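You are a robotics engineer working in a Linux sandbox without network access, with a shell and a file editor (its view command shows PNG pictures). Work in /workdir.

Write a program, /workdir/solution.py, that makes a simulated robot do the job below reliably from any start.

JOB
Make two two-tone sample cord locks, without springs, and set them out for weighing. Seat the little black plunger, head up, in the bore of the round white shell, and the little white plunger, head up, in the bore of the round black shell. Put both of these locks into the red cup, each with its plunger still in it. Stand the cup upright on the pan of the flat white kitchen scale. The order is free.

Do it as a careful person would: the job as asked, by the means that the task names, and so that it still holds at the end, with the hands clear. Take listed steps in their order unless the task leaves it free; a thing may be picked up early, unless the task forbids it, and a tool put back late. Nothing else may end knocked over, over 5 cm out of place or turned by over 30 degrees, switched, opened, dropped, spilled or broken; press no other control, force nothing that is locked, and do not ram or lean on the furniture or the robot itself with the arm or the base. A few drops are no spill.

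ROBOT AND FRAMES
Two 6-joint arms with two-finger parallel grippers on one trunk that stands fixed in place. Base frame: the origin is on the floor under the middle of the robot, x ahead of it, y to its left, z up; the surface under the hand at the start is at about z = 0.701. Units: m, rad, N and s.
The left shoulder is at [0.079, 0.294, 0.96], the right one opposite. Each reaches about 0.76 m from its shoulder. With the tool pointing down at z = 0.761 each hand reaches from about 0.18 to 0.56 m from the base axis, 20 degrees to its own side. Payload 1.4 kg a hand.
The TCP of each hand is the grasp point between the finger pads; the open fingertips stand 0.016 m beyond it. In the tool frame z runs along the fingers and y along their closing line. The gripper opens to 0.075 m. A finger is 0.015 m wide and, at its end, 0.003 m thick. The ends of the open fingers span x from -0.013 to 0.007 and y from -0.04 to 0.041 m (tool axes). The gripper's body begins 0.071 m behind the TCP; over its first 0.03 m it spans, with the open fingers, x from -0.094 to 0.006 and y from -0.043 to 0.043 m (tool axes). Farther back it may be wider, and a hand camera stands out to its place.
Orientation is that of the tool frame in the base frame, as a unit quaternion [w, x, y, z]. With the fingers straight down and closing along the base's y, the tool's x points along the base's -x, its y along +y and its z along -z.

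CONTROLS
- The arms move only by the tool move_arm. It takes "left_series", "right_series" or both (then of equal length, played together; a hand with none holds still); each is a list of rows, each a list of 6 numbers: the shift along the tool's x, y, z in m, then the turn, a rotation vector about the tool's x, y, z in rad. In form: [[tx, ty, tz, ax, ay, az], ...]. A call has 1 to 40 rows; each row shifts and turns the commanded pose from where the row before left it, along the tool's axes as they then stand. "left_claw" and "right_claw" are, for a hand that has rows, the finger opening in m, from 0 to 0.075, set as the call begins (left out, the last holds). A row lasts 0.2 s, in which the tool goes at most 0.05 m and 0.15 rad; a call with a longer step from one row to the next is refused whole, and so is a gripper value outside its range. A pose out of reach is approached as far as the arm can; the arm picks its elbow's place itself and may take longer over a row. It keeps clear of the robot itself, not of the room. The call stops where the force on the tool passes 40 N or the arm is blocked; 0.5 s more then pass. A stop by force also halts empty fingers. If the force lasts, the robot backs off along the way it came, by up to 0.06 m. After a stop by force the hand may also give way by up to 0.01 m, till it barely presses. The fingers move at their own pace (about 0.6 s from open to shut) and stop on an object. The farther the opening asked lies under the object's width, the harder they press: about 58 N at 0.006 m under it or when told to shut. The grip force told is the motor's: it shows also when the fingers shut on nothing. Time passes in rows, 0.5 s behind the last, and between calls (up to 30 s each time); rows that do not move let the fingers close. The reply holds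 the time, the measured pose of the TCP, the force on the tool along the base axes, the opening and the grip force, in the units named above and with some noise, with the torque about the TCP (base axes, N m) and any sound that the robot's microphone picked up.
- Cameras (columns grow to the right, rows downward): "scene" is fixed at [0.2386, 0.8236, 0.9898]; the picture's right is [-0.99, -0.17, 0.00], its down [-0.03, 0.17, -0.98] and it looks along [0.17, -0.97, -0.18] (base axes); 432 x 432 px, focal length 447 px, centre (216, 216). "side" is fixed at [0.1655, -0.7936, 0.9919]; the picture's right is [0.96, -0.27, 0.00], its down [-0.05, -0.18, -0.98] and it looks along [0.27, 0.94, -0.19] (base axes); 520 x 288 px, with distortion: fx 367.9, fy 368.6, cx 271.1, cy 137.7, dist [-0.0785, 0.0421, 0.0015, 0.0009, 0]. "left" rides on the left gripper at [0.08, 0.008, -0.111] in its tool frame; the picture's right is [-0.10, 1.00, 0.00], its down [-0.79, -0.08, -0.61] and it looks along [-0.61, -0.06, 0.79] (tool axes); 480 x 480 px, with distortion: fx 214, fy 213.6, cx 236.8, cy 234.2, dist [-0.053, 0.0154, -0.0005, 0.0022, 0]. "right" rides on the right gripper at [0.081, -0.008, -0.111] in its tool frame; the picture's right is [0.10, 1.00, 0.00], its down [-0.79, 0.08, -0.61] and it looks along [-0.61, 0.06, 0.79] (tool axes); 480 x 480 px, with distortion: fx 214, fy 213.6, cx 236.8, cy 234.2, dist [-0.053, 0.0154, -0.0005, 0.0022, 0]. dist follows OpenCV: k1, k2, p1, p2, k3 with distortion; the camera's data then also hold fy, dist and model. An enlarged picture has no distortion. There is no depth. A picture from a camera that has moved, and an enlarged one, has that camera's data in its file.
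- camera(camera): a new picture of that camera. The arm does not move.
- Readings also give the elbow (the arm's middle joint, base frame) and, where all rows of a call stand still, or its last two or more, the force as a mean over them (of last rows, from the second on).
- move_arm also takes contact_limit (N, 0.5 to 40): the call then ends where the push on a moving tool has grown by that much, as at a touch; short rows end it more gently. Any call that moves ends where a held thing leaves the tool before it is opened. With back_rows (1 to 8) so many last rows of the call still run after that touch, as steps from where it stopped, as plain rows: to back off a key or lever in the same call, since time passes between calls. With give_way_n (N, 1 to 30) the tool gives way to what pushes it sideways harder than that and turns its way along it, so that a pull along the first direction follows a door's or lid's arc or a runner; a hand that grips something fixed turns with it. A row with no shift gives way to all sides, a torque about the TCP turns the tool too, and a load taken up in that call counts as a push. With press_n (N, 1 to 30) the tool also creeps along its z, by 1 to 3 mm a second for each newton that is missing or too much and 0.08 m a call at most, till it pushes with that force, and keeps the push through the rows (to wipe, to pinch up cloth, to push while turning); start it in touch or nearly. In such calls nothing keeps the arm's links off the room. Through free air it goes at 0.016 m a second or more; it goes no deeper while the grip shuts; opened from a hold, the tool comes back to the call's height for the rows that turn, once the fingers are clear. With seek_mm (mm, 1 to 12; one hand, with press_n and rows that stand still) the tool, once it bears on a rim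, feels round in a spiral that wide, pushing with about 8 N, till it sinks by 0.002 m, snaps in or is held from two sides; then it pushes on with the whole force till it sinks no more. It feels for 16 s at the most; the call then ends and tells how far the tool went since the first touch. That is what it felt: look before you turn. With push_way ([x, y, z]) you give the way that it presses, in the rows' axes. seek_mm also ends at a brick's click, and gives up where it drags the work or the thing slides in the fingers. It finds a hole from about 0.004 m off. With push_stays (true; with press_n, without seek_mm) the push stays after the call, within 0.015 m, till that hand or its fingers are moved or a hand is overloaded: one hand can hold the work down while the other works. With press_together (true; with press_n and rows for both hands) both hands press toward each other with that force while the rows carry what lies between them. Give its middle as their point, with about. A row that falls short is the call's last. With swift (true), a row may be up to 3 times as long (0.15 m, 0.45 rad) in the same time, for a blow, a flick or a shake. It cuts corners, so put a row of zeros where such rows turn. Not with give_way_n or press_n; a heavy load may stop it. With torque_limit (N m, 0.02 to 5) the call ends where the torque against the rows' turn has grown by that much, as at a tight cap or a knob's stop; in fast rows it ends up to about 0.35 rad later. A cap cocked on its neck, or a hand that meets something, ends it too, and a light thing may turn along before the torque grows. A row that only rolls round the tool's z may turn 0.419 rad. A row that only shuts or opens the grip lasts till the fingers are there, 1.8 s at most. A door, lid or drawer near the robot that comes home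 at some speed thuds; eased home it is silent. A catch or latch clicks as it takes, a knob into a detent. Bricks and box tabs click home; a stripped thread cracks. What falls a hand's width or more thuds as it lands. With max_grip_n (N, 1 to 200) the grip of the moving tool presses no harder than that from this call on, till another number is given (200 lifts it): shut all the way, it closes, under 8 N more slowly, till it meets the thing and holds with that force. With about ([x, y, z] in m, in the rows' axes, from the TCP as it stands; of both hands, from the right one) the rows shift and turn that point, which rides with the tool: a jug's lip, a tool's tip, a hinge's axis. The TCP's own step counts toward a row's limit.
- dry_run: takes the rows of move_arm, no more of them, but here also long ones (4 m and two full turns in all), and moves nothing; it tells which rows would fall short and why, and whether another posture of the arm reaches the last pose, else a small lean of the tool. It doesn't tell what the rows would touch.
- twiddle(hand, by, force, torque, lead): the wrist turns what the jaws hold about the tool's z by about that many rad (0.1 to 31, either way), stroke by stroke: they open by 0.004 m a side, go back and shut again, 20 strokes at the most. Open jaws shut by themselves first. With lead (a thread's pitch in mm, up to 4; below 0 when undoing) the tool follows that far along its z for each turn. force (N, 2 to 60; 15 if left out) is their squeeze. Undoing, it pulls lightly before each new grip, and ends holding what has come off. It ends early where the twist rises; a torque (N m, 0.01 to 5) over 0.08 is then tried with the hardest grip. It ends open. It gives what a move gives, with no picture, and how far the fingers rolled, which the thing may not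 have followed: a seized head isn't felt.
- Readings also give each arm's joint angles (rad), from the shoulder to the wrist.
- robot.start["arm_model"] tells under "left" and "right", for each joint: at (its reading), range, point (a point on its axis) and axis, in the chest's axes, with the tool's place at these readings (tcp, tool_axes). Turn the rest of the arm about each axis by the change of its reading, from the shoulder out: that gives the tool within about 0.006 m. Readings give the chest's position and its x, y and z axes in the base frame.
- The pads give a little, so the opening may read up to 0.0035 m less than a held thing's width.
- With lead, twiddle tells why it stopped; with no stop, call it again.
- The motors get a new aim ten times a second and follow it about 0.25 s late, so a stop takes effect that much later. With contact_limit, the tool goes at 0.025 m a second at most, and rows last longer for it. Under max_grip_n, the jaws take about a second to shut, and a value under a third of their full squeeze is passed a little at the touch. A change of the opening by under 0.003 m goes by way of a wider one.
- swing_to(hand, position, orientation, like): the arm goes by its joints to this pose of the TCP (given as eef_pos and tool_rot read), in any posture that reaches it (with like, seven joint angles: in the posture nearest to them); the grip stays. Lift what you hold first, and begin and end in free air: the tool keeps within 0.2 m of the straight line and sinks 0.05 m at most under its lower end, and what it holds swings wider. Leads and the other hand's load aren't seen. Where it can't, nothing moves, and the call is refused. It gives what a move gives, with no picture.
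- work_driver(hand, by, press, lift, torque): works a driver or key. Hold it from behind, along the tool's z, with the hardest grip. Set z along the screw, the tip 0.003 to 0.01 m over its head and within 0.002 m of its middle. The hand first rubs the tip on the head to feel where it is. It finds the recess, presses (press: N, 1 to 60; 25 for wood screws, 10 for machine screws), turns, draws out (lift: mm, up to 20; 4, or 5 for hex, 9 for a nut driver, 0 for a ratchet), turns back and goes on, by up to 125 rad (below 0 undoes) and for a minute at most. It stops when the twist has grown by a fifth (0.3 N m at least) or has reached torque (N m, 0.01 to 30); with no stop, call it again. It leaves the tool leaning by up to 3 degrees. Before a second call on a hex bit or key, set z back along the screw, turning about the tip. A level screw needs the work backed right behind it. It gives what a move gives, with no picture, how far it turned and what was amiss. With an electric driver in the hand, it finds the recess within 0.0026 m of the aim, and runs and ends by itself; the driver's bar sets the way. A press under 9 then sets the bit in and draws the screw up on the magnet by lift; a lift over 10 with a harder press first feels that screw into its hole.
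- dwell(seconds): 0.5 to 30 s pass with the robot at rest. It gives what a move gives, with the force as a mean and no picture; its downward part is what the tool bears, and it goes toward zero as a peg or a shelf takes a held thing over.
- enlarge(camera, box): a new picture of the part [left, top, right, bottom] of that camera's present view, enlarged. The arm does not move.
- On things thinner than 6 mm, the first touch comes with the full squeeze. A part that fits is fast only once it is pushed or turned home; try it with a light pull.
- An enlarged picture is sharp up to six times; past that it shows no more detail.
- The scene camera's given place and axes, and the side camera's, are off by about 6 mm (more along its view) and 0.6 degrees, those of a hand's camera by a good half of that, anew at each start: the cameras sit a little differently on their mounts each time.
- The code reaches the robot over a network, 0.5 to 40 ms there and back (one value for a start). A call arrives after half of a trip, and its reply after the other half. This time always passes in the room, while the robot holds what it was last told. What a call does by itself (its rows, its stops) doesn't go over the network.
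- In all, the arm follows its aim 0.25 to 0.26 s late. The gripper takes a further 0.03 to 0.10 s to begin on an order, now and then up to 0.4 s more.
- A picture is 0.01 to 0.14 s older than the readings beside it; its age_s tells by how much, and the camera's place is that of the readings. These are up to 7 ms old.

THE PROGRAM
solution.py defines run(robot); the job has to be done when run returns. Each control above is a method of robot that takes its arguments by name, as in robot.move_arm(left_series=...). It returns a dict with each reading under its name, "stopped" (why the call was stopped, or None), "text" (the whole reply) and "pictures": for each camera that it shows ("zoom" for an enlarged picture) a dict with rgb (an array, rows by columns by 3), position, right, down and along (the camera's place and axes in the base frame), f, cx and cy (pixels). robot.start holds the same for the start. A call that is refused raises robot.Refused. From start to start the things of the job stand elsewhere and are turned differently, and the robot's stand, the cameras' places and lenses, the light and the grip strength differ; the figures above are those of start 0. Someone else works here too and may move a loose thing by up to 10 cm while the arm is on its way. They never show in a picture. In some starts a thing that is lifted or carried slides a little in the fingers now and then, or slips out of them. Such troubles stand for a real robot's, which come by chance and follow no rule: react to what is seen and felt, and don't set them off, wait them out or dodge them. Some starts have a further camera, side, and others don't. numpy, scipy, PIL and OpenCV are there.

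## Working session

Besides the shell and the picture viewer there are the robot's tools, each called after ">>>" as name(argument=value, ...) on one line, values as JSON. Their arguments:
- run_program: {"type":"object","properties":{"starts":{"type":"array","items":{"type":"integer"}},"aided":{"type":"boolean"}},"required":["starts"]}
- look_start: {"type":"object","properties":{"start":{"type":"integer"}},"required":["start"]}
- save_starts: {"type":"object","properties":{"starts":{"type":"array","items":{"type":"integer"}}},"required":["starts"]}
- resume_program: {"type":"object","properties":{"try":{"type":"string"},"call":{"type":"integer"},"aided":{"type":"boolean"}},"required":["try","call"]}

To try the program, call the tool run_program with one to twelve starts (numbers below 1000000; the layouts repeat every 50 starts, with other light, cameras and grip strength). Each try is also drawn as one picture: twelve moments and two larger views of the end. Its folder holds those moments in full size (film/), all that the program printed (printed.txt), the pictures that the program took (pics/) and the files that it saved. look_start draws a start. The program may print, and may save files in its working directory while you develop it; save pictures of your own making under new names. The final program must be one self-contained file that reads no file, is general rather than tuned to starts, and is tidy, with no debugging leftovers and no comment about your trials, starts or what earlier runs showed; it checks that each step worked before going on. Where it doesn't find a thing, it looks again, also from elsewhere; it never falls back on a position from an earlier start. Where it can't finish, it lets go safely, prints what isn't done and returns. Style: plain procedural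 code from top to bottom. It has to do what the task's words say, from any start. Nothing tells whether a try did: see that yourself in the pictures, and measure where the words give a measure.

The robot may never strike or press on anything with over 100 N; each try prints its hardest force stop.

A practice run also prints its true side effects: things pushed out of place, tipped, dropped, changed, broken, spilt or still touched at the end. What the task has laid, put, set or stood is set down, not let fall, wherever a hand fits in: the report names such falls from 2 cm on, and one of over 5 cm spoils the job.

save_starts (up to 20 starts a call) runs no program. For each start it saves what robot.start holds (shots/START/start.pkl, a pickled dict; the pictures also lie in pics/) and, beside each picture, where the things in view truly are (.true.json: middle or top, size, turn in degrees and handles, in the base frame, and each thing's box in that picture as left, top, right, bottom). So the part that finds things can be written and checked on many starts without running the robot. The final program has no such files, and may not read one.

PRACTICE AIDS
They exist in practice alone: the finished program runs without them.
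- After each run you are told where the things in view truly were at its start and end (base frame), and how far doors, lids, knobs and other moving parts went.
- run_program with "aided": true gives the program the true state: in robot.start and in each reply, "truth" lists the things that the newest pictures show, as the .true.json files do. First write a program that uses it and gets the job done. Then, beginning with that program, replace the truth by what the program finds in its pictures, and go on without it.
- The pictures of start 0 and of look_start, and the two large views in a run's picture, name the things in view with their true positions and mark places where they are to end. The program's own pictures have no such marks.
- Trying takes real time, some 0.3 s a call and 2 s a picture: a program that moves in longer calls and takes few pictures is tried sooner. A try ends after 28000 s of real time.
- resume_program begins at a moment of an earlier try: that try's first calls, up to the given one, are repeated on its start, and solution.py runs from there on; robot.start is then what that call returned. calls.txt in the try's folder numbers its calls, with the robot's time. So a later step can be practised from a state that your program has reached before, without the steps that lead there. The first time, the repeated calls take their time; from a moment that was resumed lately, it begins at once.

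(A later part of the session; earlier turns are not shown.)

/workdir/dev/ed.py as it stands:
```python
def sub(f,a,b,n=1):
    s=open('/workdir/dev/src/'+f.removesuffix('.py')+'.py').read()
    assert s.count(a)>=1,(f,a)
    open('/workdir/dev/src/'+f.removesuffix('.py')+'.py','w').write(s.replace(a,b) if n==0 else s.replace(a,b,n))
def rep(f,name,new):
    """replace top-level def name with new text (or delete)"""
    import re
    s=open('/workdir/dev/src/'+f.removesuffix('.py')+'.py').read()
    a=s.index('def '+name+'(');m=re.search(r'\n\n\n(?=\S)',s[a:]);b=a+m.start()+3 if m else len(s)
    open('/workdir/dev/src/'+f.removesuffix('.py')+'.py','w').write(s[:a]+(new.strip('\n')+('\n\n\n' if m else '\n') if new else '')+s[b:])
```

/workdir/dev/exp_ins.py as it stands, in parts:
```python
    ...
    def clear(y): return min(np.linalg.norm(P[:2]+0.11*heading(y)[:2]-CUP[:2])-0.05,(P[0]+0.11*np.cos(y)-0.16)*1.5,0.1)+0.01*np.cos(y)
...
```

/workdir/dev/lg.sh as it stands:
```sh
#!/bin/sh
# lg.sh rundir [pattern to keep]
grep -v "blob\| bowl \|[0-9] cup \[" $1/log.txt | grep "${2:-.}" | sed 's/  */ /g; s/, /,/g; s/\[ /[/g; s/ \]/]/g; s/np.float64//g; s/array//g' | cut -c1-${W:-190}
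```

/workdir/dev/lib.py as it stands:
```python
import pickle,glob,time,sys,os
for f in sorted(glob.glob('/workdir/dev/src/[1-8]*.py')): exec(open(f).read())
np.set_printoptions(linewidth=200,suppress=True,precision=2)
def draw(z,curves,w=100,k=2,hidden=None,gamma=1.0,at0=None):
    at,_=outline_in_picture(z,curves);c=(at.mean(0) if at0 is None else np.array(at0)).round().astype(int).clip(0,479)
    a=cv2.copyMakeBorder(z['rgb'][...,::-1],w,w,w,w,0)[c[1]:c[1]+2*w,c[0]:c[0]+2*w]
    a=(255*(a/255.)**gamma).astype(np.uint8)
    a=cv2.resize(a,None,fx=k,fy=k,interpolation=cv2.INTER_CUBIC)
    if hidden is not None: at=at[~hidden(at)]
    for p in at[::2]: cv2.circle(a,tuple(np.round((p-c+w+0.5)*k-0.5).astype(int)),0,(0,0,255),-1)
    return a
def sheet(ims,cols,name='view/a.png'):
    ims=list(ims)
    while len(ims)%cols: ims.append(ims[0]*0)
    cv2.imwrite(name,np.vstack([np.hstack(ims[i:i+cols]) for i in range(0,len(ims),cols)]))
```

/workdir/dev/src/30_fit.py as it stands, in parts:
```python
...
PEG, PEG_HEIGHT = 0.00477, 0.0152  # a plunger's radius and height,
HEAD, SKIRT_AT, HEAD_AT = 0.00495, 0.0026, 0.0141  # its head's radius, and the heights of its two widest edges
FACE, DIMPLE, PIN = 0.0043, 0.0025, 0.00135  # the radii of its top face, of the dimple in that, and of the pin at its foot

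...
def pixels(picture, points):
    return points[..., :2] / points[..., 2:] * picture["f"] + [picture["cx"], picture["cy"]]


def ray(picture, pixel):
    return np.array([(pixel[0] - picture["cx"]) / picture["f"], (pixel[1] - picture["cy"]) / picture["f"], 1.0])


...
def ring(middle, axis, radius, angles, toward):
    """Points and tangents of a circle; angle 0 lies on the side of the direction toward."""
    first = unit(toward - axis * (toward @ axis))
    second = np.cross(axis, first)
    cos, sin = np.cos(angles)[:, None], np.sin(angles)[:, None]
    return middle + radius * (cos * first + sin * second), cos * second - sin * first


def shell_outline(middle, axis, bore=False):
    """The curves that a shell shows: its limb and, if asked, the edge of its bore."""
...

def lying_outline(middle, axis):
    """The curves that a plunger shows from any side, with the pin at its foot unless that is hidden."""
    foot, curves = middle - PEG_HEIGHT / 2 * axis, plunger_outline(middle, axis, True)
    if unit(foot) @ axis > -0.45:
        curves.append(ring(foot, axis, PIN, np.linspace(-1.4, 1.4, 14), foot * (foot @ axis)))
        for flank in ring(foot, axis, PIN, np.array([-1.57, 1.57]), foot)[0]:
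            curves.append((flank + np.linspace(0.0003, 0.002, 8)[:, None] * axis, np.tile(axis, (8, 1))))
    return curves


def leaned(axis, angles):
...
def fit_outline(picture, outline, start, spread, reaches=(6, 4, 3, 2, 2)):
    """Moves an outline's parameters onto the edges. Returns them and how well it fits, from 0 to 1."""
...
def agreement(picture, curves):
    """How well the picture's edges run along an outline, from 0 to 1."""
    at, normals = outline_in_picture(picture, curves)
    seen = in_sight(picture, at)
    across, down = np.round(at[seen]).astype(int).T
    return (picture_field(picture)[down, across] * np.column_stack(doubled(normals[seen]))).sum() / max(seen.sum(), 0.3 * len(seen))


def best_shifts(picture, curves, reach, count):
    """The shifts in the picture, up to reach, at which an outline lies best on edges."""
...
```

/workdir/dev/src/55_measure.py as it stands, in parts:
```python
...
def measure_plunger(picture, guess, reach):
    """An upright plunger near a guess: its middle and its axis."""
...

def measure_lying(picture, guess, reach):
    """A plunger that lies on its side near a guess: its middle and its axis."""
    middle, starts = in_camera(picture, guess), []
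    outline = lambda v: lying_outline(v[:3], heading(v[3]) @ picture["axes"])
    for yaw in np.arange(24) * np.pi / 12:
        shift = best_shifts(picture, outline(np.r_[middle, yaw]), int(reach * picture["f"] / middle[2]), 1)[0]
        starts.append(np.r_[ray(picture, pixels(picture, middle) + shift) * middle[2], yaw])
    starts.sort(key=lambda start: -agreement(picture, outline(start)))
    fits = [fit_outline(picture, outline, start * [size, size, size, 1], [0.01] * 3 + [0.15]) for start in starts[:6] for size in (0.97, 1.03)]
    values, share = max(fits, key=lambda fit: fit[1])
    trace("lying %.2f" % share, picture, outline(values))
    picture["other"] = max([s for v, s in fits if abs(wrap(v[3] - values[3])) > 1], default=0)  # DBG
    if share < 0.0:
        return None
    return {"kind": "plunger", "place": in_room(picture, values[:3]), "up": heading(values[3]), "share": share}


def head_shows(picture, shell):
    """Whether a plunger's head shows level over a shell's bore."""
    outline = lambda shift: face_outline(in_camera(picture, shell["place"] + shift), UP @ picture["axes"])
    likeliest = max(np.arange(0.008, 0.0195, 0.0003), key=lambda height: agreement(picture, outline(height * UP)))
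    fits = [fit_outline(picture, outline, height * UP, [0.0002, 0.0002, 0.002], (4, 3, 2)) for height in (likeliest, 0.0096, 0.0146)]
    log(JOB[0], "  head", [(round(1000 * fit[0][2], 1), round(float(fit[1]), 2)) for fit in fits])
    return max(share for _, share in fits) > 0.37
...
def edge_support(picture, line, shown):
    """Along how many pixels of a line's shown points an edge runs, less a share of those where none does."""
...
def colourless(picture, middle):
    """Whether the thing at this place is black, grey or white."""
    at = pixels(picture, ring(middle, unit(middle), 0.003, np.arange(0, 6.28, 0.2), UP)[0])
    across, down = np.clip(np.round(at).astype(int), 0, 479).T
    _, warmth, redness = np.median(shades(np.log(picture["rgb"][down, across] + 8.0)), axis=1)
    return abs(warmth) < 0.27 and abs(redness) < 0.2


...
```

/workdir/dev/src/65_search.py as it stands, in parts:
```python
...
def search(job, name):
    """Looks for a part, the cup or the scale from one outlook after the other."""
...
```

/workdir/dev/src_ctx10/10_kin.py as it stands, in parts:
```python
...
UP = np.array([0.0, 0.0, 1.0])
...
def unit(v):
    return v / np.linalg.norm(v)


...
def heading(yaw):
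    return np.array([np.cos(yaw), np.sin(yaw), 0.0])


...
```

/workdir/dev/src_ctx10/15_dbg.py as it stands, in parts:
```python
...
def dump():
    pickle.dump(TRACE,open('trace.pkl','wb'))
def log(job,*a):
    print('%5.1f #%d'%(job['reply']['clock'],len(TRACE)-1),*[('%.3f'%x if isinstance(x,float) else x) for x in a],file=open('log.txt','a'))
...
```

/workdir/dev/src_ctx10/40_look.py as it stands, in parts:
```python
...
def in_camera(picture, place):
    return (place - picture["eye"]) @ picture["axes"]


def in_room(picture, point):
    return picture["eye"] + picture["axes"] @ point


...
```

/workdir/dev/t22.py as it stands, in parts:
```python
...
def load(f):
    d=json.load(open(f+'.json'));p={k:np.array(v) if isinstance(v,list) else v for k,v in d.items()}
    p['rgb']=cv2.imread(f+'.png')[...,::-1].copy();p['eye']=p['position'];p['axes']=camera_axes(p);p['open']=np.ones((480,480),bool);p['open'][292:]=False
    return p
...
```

View /workdir/view/a.png

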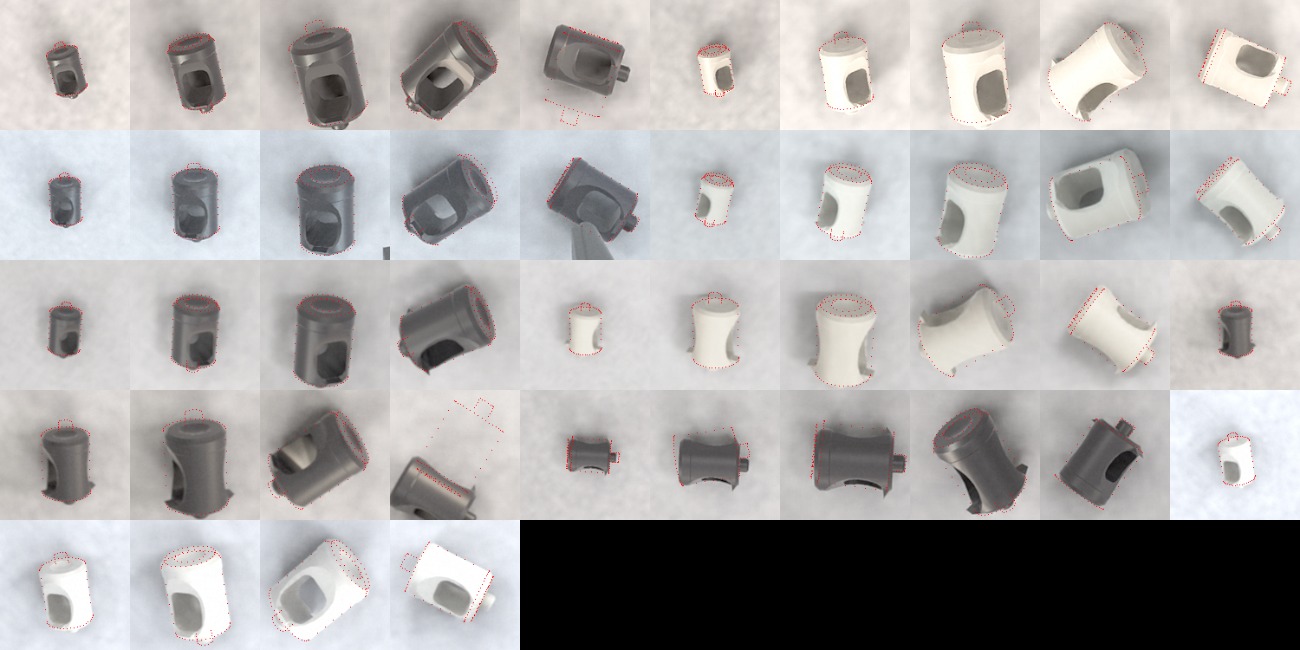

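```bash
cd /workdir; cat > dev/t69.py <<'EOF'
exec(open('/workdir/dev/lib.py').read())
def trace(*a): pass
ims=[]
for r in sorted(glob.glob('runs/049*/drop.pkl')):
    for d in pickle.load(open(r,'rb')):
        if (r[14:-9],d['name'][1],d['k']) in [('33','black',4),('516','black',2),('516','black',4),('35','white',4),('33','white',4),('36','black',4)]:
            p=d['picture'];g=np.array(d['truth']['centre']);m=measure_lying(p,g,0.007)
            c=in_camera(p,m['place']);print(1000*c[2]/p['f'])
            ims.append(draw(p,shell_outline(c,UP),w=70,k=3,gamma=0.6,hidden=lambda a:np.ones(len(a),bool)))
sheet(ims,3)
EOF
python3 dev/t69.py
```

```text
0.14540239773238836
0.15149860900643136
0.15626649335696133
0.14610146113593922
0.14255702811897383
0.14511431715177056
```

View /workdir/view/a.png

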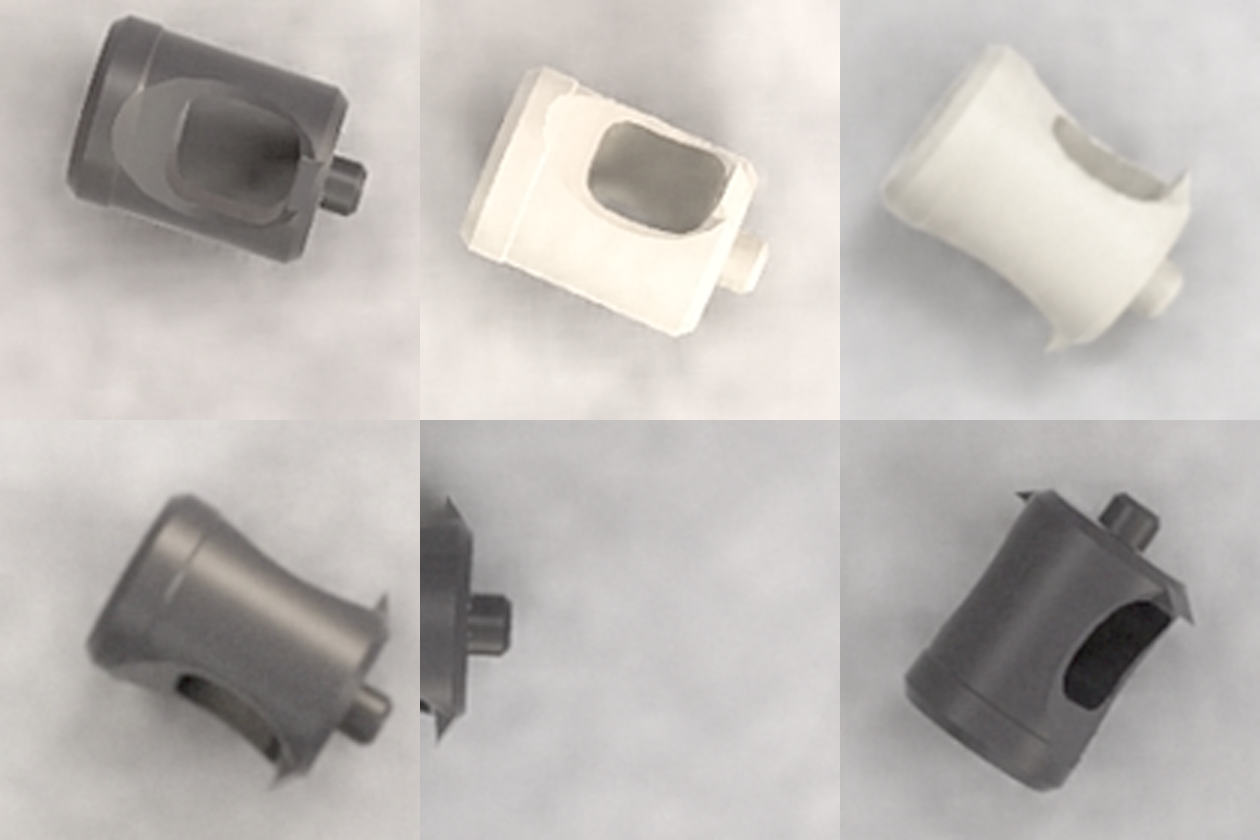

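```bash
cd /workdir; grep -l "LOST" runs/0[45]*/log.txt; grep -c "MOVED" runs/04[4-8]*/log.txt runs/05[02]*/log.txt | grep -v ":0"; python3 - <<'EOF'
import glob,re
import numpy as np
for r in sorted(glob.glob('/workdir/runs/05[02]*'))+sorted(glob.glob('/workdir/runs/04[568]*')):
    o=[]
    for l in open(r+'/log.txt'):
        if ' held ' in l:
            v=[float(x) for x in re.findall(r'-?\d+\.?\d*',l.split('held')[1])]
            d=np.array(v[3:6])-v[:3]
            if np.linalg.norm(d)>2.0 or abs(v[6])>6 or v[7]<0.55: o.append((l.split()[0],d.round(1).tolist(),v[6],v[7]))
    if o: print(r[14:],o)
EOF
```

```text
runs/048_start131/log.txt:5
runs/050_start15/log.txt:1
runs/052_start181/log.txt:2
runs/052_start49/log.txt:1
050_start15 [('130.7', [-0.8, 0.4, -2.9], 0.0, 0.753)]
050_start16 [('151.8', [1.3, 0.0, -1.5], 0.0, 0.883), ('211.2', [-1.8, 0.1, -1.0], -3.36, 0.841)]
050_start37 [('197.9', [1.3, -0.1, -1.7], 0.0, 0.861)]
050_start39 [('132.8', [-1.2, 0.2, -2.6], 0.0, 0.784)]
050_start44 [('248.6', [-1.8, 0.2, -1.2], -1.88, 0.832), ('297.0', [-6.5, -0.1, 1.8], 0.0, 0.794)]
052_start122 [('92.4', [-2.6, 0.4, -1.9], -1.84, 0.67)]
052_start177 [('411.1', [1.2, 0.3, -2.5], -1.89, 0.849)]
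052_start45 [('161.1', [0.7, -0.0, -2.1], 0.0, 0.831)]
052_start46 [('238.7', [0.2, -0.1, -2.0], -1.08, 0.813)]
052_start47 [('197.2', [0.2, -0.2, -2.3], -1.81, 0.817), ('330.9', [0.0, -0.2, -2.2], -0.17, 0.854)]Traceback (most recent call last):
  File "<stdin>", line 8, in <module>
ValueError: operands could not be broadcast together with shapes (0,) (3,) 
```

```bash
cd /workdir; W=170 dev/lg.sh runs/050_start44 | awk '$1>280 && $1<312'; grep -h "held" runs/052*/log.txt | grep -v "\] \[" | head -3;  W=170 dev/lg.sh runs/052_start49 | grep -B3 -A3 MOVED; W=170 dev/lg.sh runs/050_start15 | grep -B3 -A3 MOVED
```

```text
280.6 #93 FILL white 0.062 left 0.210
280.6 #93 over left ('shell','white') 0.040 0.123 [0.35 0.26 0.71 -0.59 0.21 0.]
282.1 #94 hole shell 1.200 30 rel 64
282.1 #94 miss [10.59 0.27 43.51] [-0. 0. 57.] 0.912
283.4 #95 hole shell 3.300 30 rel 64
283.4 #95 miss [-3.18 1.82 6.21] [-0. 0. 57.] 0.821
284.3 #96 hole shell 0.700 30 rel 64
284.3 #96 miss [-0.71 -0.67 -1.3] [-0. 0. 57.] 0.819
285.7 #97 hole shell 2.300 30 rel 64
285.7 #97 miss [1.56 -1.69 -1.41] [-0. 0. 57.] 0.833
286.6 #98 hole shell 2.600 30 rel 64
286.6 #98 miss [0.36 -0.45 1.83] [-0. 0. 57.] 0.826
287.4 #99 hole shell 0.600 30 rel 64
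287.4 #99 miss [-1.31 1.67 -0.76] [-0. 0. 57.] 0.821
288.3 #100 hole shell 2.900 30 rel 64
288.3 #100 miss [2.71 -2.2 2.39] [-0. 0. 57.] 0.841
289.1 #101 hole shell 0.100 30 rel 64
289.1 #101 miss [-3.02 2.6 -2.65] [-0. 0. 57.] 0.815
290.0 #102 hole shell 3.000 30 rel 64
290.0 #102 miss [3.86 -2.18 2.59] [-0. 0. 57.] 0.846
290.9 #103 hole shell 0.100 87 rel -59
290.9 #103 miss [-2.92 0.95 -2.21] [-0. 0. 57.] 0.788
291.7 #104 hole shell 3.200 30 rel 64
291.7 #104 miss [1.06 -0.42 1.21] [-0. 0. 57.] 0.847
294.4 #104 grip 16.600
297.0 #105 held [2.62 -0. 15.77] [-3.92 -0.12 17.55 0.] 0.794
299.7 #106 cup [340.69 133.04 762.76] [1.07 -0.84 56.98] 0.973
300.9 #107 cup [341.96 131.26 762.02] [1.29 -1.19 56.97] 0.787
302.8 #107 depth [-0.6 0.1 -45.2]
305.9 #107 PEER 0.224 left
310.1 #108 cup [336.93 136.56 767.27] [-0.04 0.42 57.] 0.995
310.1 #109 in cup black 1.824 [15.5 -10. 0.]
310.1 #109 in cup white 0.498 [-18. 11. 0.]
310.1 #109 in cup black 0.088 [-13. 24. 0.]
310.1 #109 in cup white 0.171 [2.5 -20.5 0.]
310.1 #109 SCALE 1.437 left [0.64 0.2 0.77 0.22 0.75 -0.16]
143.9 #48 HAND left [0.34 0.05 0.7] [([-3.1,-0.8,-4.3]),([-3. ,-0.8,-4.8]),([-3. ,-0.7,-5.2])]
143.9 #48 over left ('shell','black') 0.090 0.041 [0.25 -0. 0.71 -1.3 0.55 0.]
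147.0 #49 hole shell 1.500 51 rel -55
147.0 #49 MOVED ('shell','black') [-8.68 -18.64 -0.]
147.0 #49 over left ('shell','black') 0.040 0.085 [0.25 -0.02 0.71 -1.5 0.55 0.]
150.7 #50 hole shell 0.200 147 rel 53
150.7 #50 miss [9.13 -0.68 37.3] [-0. 0. 57.] 0.809
281.8 #107 sank 0.459 [371.89 -52.24 767.15]
286.3 #107 FILL white 0.326 right 0.210
290.2 #107 over right ('shell','white') 0.090 0.233 [0.31 0.03 0.71 1.68 0.21 0.]
295.2 #110 MOVED ('shell','white') [19.47 4.6 -0.]
295.2 #110 over right ('shell','white') 0.040 0.268 [0.32 0.04 0.71 1.65 0.21 0.]
298.2 #111 hole shell 8.000 108 rel 13
298.2 #111 miss [10.64 -3.32 44.77] [0. 0. 57.] 0.927
```

```bash
cd /workdir; cat > /tmp/e6.py <<'EOF'
exec(open('/workdir/dev/ed.py').read())
sub('30_fit','FACE, DIMPLE, PIN = 0.0043, 0.0025, 0.00135','FACE, DIMPLE, PIN = 0.0043, 0.0025, 0.00145')
rep('30_fit','lying_outline','''
def lying_outline(middle, axis):
    """The curves that a plunger's barrel shows from any side, whichever end its head is at: its two ends and its sides."""
    curves = []
    for end in (middle + BARREL / 2 * axis, middle - BARREL / 2 * axis):
        curves.append(ring(end, axis, 0.0045, np.linspace(-1.2, 1.2, 40), -end * (end @ (end - middle)) * -1))
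    for flank in ring(middle, axis, PEG, np.array([-1.53, 1.53]), -middle)[0]:
        curves.append((flank + np.linspace(-0.0055, 0.0055, 24)[:, None] * axis, np.tile(axis, (24, 1))))
    return curves
''')
sub('30_fit','''FACE, DIMPLE, PIN''','''BARREL = 0.0128  # its length without the pin
FACE, DIMPLE, PIN''')
rep('55_measure','measure_lying','''
def measure_lying(picture, guess, reach):
    """A plunger that lies on its side near a guess: its middle and its axis, which may point to either end."""
    middle, starts = in_camera(picture, guess), []
    outline = lambda v: lying_outline(v[:3], heading(v[3]) @ picture["axes"])
    for yaw in np.arange(12) * np.pi / 12:
        shift = best_shifts(picture, outline(np.r_[middle, yaw]), int(reach * picture["f"] / middle[2]), 1)[0]
        starts.append(np.r_[ray(picture, pixels(picture, middle) + shift) * middle[2], yaw])
    starts.sort(key=lambda start: -agreement(picture, outline(start)))
    fits = [fit_outline(picture, outline, start * [size, size, size, 1], [0.01] * 3 + [0.15]) for start in starts[:4] for size in (1.0, 0.95, 1.05)]
    values, share = max(fits, key=lambda fit: fit[1])
    trace("lying %.2f" % share, picture, outline(values))
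    if share < 0.0:
        return None
    return {"kind": "plunger", "place": in_room(picture, values[:3]), "up": heading(values[3]), "share": share}


def pin_support(picture, middle, axis):
    """How clearly a pin sticks out of a lying plunger's barrel along an axis, seen from the side."""
    across = unit(np.cross(axis, middle))
    corners = [middle + (BARREL / 2 + out) * axis + side * PIN * across for out, side in ((0.0004, 1), (0.0021, 1), (0.0021, -1), (0.0004, -1))]
    return sum(edge_support(picture, np.linspace(start, end, 12), True) for start, end in zip(corners, corners[1:]))
''')
EOF
python3 /tmp/e6.py; cat > dev/t68.py <<'EOF'
exec(open('/workdir/dev/lib.py').read())
def trace(*a): pass
ims=[]
for r in sorted(glob.glob('runs/049*/drop.pkl')):
    o='';D=pickle.load(open(r,'rb'))
    for d in D:
        p=d['picture'];g=np.array(d['truth']['centre'])
        if '34' in r: g=np.r_[measure_lying(p,g,0.028)['place'][:2],g[2]]
        t=time.time();m=measure_lying(p,g,0.014);t=time.time()-t
        u=measure_plunger(p,g,0.014);c=in_camera(p,m['place']);ax=m['up']@p['axes']
        a,b=pin_support(p,c,ax),pin_support(p,c,-ax)
        if a>b: m['up']*=-1
        o+=('\n' if d['k']==0 else '')+'%.2f/%.2f y%d z%d v%.1f p%.0f/%.0f | '%(m['share'],u['share'] if u else 0,np.degrees(np.arctan2(m['up'][1],m['up'][0])),1000*m['place'][2],abs(unit(c)@ax),max(a,b),min(a,b))
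        ims.append(cv2.resize(draw(p,lying_outline(in_camera(p,m['place']),m['up']@p['axes']),w=75,k=1,gamma=0.6),(130,130)))
    print(r[9:-9],o)
print(t);sheet(ims,10)
EOF
python3 dev/t68.py
```

```text
start33 
0.48/0.53 y144 z739 v0.1 p-11/-16 | 0.47/0.00 y145 z725 v0.1 p-16/-20 | 0.47/0.00 y142 z715 v0.1 p-21/-23 | 0.32/0.00 y117 z699 v0.5 p-19/-24 | 0.70/0.00 y-126 z703 v0.0 p6/-21 | 
0.58/0.51 y56 z705 v0.4 p-6/-6 | 0.57/0.00 y55 z701 v0.4 p-7/-11 | 0.59/0.00 y-123 z702 v0.4 p-11/-13 | 0.40/0.00 y-118 z710 v0.4 p-17/-31 | 0.85/0.00 y-123 z692 v0.0 p0/-24 | 
start34 
0.54/0.61 y40 z671 v0.0 p-12/-13 | 0.57/0.53 y39 z685 v0.0 p-17/-19 | 0.46/0.53 y40 z700 v0.1 p-18/-27 | 0.41/0.00 y133 z719 v0.4 p-10/-23 | 0.66/0.00 y134 z716 v0.1 p-17/-19 | 
0.56/0.00 y-55 z704 v0.1 p-11/-12 | 0.54/0.00 y-143 z708 v0.4 p-7/-12 | 0.55/0.00 y-143 z707 v0.4 p-8/-14 | 0.61/0.00 y-143 z710 v0.2 p-18/-31 | 0.72/0.00 y-143 z707 v0.1 p-5/-30 | 
start35 
0.51/0.53 y128 z729 v0.0 p-13/-14 | 0.52/0.00 y130 z716 v0.0 p-17/-22 | 0.46/0.00 y-53 z707 v0.0 p-19/-31 | 0.42/0.00 y-60 z703 v0.5 p-10/-10 | 
0.47/0.00 y-63 z690 v0.1 p-10/-11 | 0.45/0.00 y-147 z699 v0.4 p-3/-10 | 0.38/0.00 y44 z705 v0.4 p-10/-15 | 0.44/0.00 y-57 z702 v0.5 p-16/-20 | 0.53/0.00 y-145 z717 v0.1 p-20/-25 | 
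start36 
0.46/0.00 y-118 z736 v0.0 p-14/-16 | 0.37/0.00 y59 z722 v0.0 p-20/-21 | 0.36/0.00 y59 z695 v0.0 p-20/-22 | 0.38/0.00 y155 z705 v0.3 p-21/-29 | 0.57/0.00 y154 z708 v0.0 p-9/-17 | 
start516 
0.63/0.00 y-40 z717 v0.0 p-8/-11 | 0.64/0.00 y-40 z712 v0.0 p-8/-20 | 0.54/0.00 y-41 z711 v0.0 p-7/-26 | 0.46/0.00 y-122 z693 v0.4 p-18/-19 | 0.56/0.00 y-41 z717 v0.1 p-1/-24 | 
0.51/0.00 y56 z738 v0.1 p-11/-13 | 0.56/0.00 y-35 z703 v0.4 p-13/-15 | 0.55/0.00 y144 z703 v0.4 p-19/-23 | 0.52/0.00 y146 z679 v0.4 p-3/-22 | 0.76/0.00 y143 z709 v0.0 p3/-17 | 
0.2638852596282959
```

View /workdir/view/a.png

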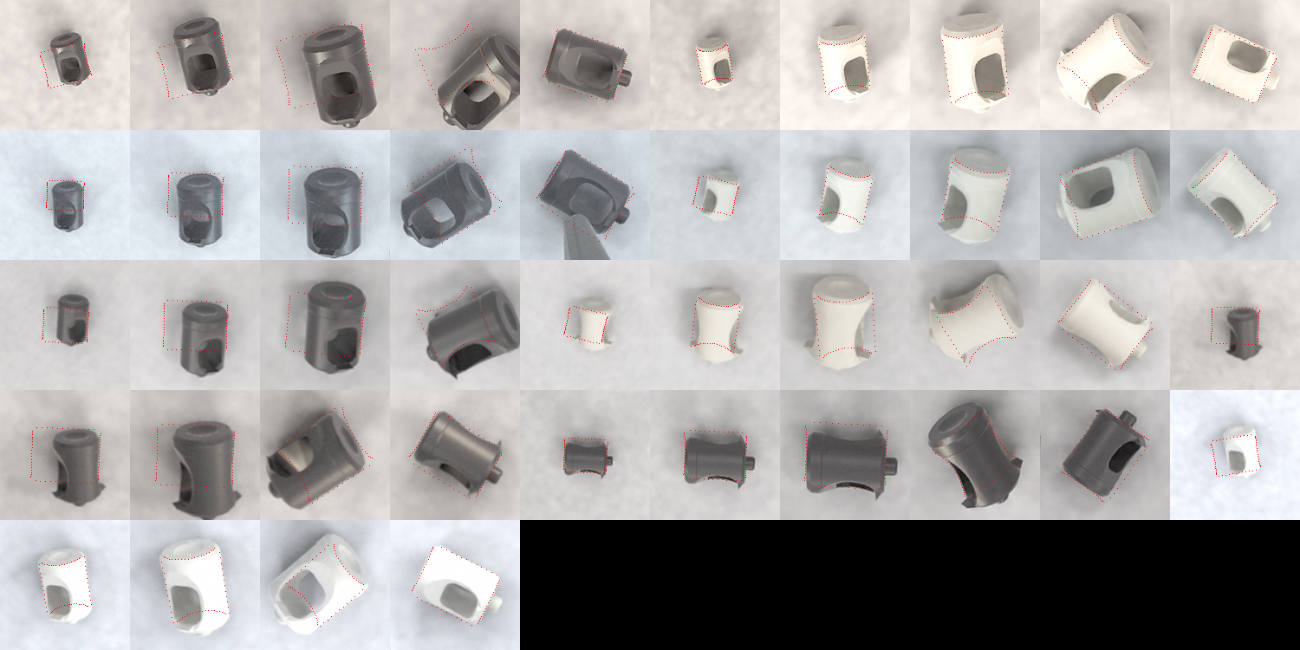

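```bash
cd /workdir; sed -i 's/-end \* (end @ (end - middle)) \* -1))/end * np.sign(end @ (middle - end) + 1e-12)))/' dev/src/30_fit.py; python3 dev/t68.py
```

```text
start33 
0.89/0.53 y53 z704 v0.4 p-10/-10 | 0.86/0.00 y-126 z700 v0.4 p-16/-17 | 0.81/0.00 y53 z698 v0.3 p-20/-21 | 0.81/0.00 y-125 z702 v0.4 p-24/-37 | 0.86/0.00 y-126 z697 v0.0 p10/-21 | 
0.78/0.51 y-124 z698 v0.4 p-8/-8 | 0.77/0.00 y55 z697 v0.4 p-12/-15 | 0.76/0.00 y55 z697 v0.4 p-18/-20 | 0.72/0.00 y-122 z701 v0.4 p-19/-31 | 0.90/0.00 y-123 z696 v0.0 p3/-19 | 
start34 
0.92/0.61 y134 z701 v0.4 p-4/-7 | 0.92/0.53 y134 z699 v0.4 p-4/-11 | 0.92/0.53 y134 z698 v0.5 p-1/-8 | 0.85/0.00 y134 z699 v0.4 p-17/-27 | 0.78/0.00 y134 z702 v0.1 p7/-17 | 
0.73/0.00 y-143 z704 v0.4 p-5/-8 | 0.82/0.00 y-143 z706 v0.4 p-7/-12 | 0.83/0.00 y-142 z706 v0.4 p-7/-13 | 0.83/0.00 y-143 z707 v0.2 p-27/-33 | 0.81/0.00 y-143 z709 v0.1 p-10/-19 | 
start35 
0.93/0.53 y-141 z707 v0.4 p-7/-9 | 0.90/0.00 y-141 z705 v0.4 p-6/-13 | 0.90/0.00 y-141 z704 v0.4 p-2/-13 | 0.78/0.00 y-141 z704 v0.3 p-6/-33 | 
0.64/0.00 y-139 z702 v0.4 p-4/-7 | 0.60/0.00 y-140 z700 v0.4 p-4/-11 | 0.65/0.00 y-145 z700 v0.4 p-5/-11 | 0.63/0.00 y-150 z706 v0.3 p-15/-27 | 0.67/0.00 y-146 z698 v0.1 p-19/-26 | 
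start36 
0.78/0.00 y153 z701 v0.4 p-7/-9 | 0.72/0.00 y152 z699 v0.4 p-9/-15 | 0.69/0.00 y154 z698 v0.4 p-13/-24 | 0.77/0.00 y154 z700 v0.3 p-12/-31 | 0.68/0.00 y155 z700 v0.0 p5/-23 | 
start516 
0.62/0.00 y-41 z710 v0.0 p-8/-12 | 0.64/0.00 y-41 z705 v0.0 p-5/-17 | 0.61/0.00 y-42 z703 v0.0 p-4/-27 | 0.65/0.00 y-41 z701 v0.4 p-12/-22 | 0.76/0.00 y-41 z703 v0.1 p14/-24 | 
0.79/0.00 y-34 z697 v0.4 p-6/-10 | 0.80/0.00 y-34 z698 v0.4 p-10/-15 | 0.81/0.00 y146 z699 v0.4 p-19/-20 | 0.77/0.00 y144 z702 v0.3 p-22/-29 | 0.90/0.00 y143 z703 v0.0 p4/-20 | 
0.24256396293640137
```

View /workdir/view/a.png

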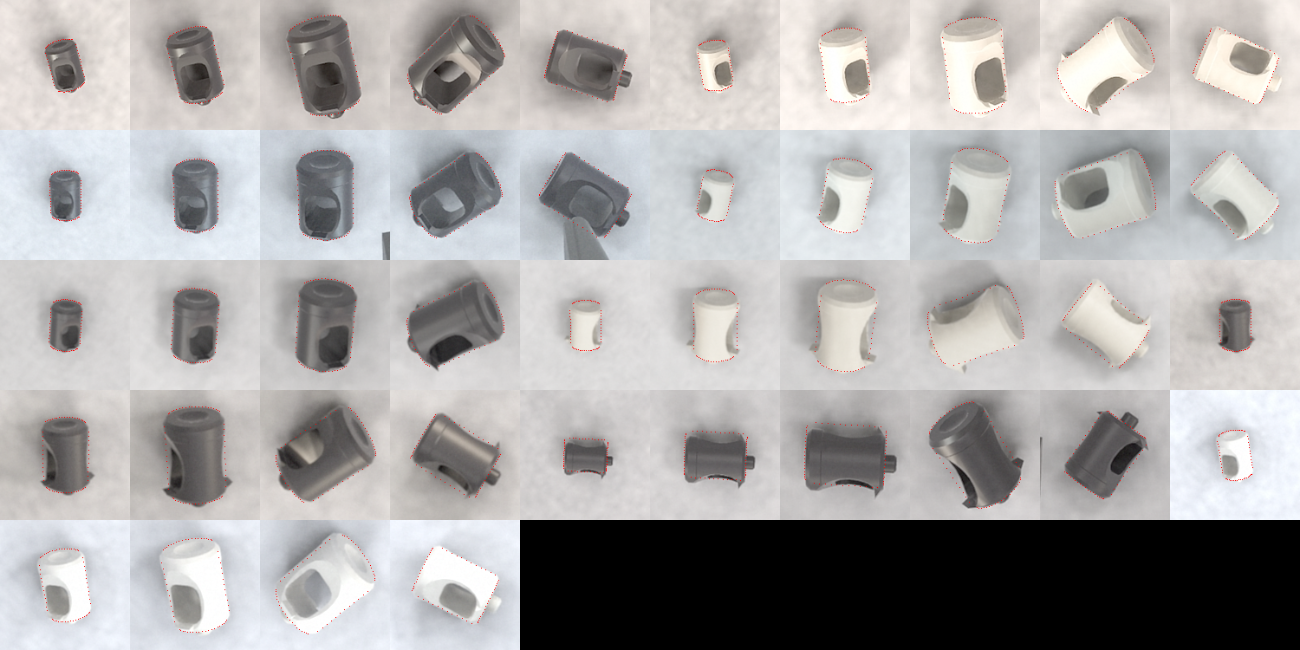

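```bash
cd /workdir; python3 - <<'EOF'
exec(open('/workdir/dev/ed.py').read())
sub('30_fit','BARREL = 0.0128','BARREL = 0.0125')
sub('30_fit','ring(end, axis, 0.0045,','ring(end, axis, FACE,')
sub('30_fit','ring(middle, axis, PEG, np.array([-1.53, 1.53])','ring(middle, axis, 0.00465, np.array([-1.53, 1.53])')
EOF
python3 dev/t68.py | cut -c1-200; cat > dev/t70.py <<'EOF'
exec(open('/workdir/dev/lib.py').read())
from multiprocessing import Pool
def trace(*a): pass
def one(r):
    T=pickle.load(open(r+'/trace.pkl','rb'));out=[]
    for i,t in enumerate(T):
        k=t['kind']
        if not re.search(r'(^| )plunger',k) or len(t['at'])<10 or i%2: continue
        p=t['picture'];sh=float(k.split('plunger ')[1][:4])
        c=t['at'][-150:].mean(0);d=p['axes']@ray(p,c);g=p['eye']+d*(0.708-p['eye'][2])/d[2]
        m=measure_lying(p,g,0.006)
        out.append((r[5:],i,sh,m['share'],m['place'][2],np.linalg.norm(g-p['eye']),colourless(p,in_camera(p,m['place'])),cv2.resize(draw(p,lying_outline(in_camera(p,m['place']),m['up']@p['axes']),w=75,k=1,gamma=0.6),(130,130))))
        p.clear()
    return out
import re
if __name__=='__main__':
    R=sum(Pool(4).map(one,sorted(glob.glob('runs/052*'))),[]);pickle.dump(R,open('/tmp/ly.pkl','wb'))
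    for lo,hi in((0,.4),(.4,.5),(.5,.56),(.56,.62),(.62,.7),(.7,1)):
        S=[x for x in R if lo<=x[2]<hi and x[6]]
        if S: print(lo,hi,len(S),np.percentile([x[3] for x in S],[0,25,50,75,90,100]))
    S=sorted([x for x in R if x[2]<0.62 and x[6]],key=lambda x:x[2]-x[3])[:30]
    for x in S: print(x[0],x[1],x[2],round(x[3],2),round(1000*x[4]),round(x[5],2),end=' | ')
    sheet([x[7] for x in S],10)
EOF
nproc; time python3 dev/t70.py
```

```text
start33 
0.90/0.53 y-126 z713 v0.4 p-10/-10 | 0.87/0.00 y-126 z706 v0.4 p-15/-17 | 0.84/0.00 y53 z703 v0.3 p-19/-21 | 0.82/0.00 y-125 z707 v0.4 p-23/-38 | 0.87/0.00 y-126 z702 v0.0 p9/-22 | 
0.79/0.51 y-124 z706 v0.4 p-8/-9 | 0.78/0.00 y55 z704 v0.4 p-13/-17 | 0.78/0.00 y55 z702 v0.4 p-18/-21 | 0.70/0.00 y-122 z706 v0.4 p-21/-32 | 0.89/0.00 y-123 z701 v0.0 p4/-20 | 
start34 
0.92/0.61 y134 z711 v0.4 p-5/-8 | 0.92/0.53 y134 z705 v0.4 p-5/-11 | 0.93/0.53 y134 z704 v0.5 p0/-10 | 0.87/0.00 y134 z704 v0.4 p-17/-30 | 0.77/0.00 y134 z706 v0.1 p6/-17 | 
0.73/0.00 y-143 z712 v0.4 p-6/-8 | 0.83/0.00 y-143 z713 v0.4 p-8/-13 | 0.82/0.00 y-142 z711 v0.4 p-8/-14 | 0.83/0.00 y-143 z711 v0.2 p-25/-32 | 0.84/0.00 y-143 z713 v0.1 p-10/-19 | 
start35 
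0.93/0.53 y-141 z715 v0.4 p-8/-9 | 0.91/0.00 y-141 z711 v0.4 p-7/-14 | 0.91/0.00 y-141 z709 v0.4 p-1/-15 | 0.77/0.00 y-141 z708 v0.3 p-6/-35 | 
0.66/0.00 y-139 z711 v0.4 p-4/-7 | 0.63/0.00 y-146 z705 v0.4 p-6/-11 | 0.66/0.00 y-146 z705 v0.4 p-4/-12 | 0.63/0.00 y-142 z706 v0.3 p-14/-28 | 0.67/0.00 y-146 z703 v0.1 p-18/-26 | 
start36 
0.78/0.00 y154 z710 v0.4 p-8/-10 | 0.71/0.00 y152 z705 v0.4 p-9/-16 | 0.68/0.00 y155 z703 v0.4 p-13/-26 | 0.79/0.00 y154 z704 v0.3 p-12/-33 | 0.69/0.00 y154 z705 v0.0 p4/-23 | 
start516 
0.65/0.00 y-41 z718 v0.0 p1/-11 | 0.64/0.00 y-41 z710 v0.0 p-5/-17 | 0.62/0.00 y-41 z708 v0.0 p-5/-28 | 0.64/0.00 y-41 z706 v0.4 p-12/-26 | 0.76/0.00 y-41 z707 v0.1 p13/-25 | 
0.78/0.00 y-34 z706 v0.4 p-7/-10 | 0.80/0.00 y-34 z704 v0.4 p-11/-15 | 0.82/0.00 y145 z705 v0.4 p-20/-21 | 0.78/0.00 y143 z706 v0.3 p-21/-31 | 0.91/0.00 y143 z707 v0.0 p4/-20 | 
0.24494719505310059
2
0 0.4 130 [0.17 0.27 0.35 0.44 0.54 0.68]
0.4 0.5 4 [0.39 0.42 0.44 0.49 0.54 0.57]
0.5 0.56 1 [0.43 0.43 0.43 0.43 0.43 0.43]
0.56 0.62 11 [0.22 0.47 0.56 0.59 0.64 0.7 ]
0.62 0.7 43 [0.25 0.47 0.55 0.64 0.71 0.81]
0.7 1 60 [0.4  0.58 0.63 0.73 0.8  0.84]
052_start49 70 0.3 0.66 710 0.24 | 052_start181 96 0.21 0.55 739 0.32 | 052_start181 104 0.22 0.56 766 0.36 | 052_start181 164 0.22 0.56 745 0.33 | 052_start181 136 0.22 0.55 727 0.37 | 052_start181 128 0.21 0.54 711 0.35 | 052_start181 106 0.23 0.56 750 0.34 | 052_start181 138 0.23 0.56 747 0.35 | 052_start181 174 0.23 0.56 707 0.36 | 052_start181 176 0.24 0.56 749 0.34 | 052_start181 204 0.37 0.68 709 0.3 | 052_start42 4 0.22 0.53 727 0.39 | 052_start181 62 0.29 0.59 705 0.22 | 052_start49 4 0.25 0.52 729 0.4 | 052_start48 4 0.27 0.53 723 0.39 | 052_start181 166 0.24 0.47 726 0.43 | 052_start181 178 0.23 0.46 702 0.38 | 052_start181 68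 0.32 0.55 684 0.39 | 052_start48 24 0.16 0.39 723 0.43 | 052_start181 126 0.23 0.45 726 0.43 | 052_start122 28 0.16 0.38 735 0.36 | 052_start177 18 0.32 0.54 727 0.36 | 052_start181 148 0.33 0.54 683 0.39 | 052_start181 244 0.31 0.52 686 0.33 | 052_start181 108 0.26 0.46 710 0.38 | 052_start42 26 0.15 0.35 695 0.39 | 052_start177 6 0.25 0.45 713 0.34 | 052_start181 88 0.24 0.44 697 0.37 | 052_start181 260 0.32 0.51 704 0.33 | 052_start181 124 0.24 0.42 705 0.3 | 
real	0m42.664s
user	1m8.260s
sys	0m7.942s
```

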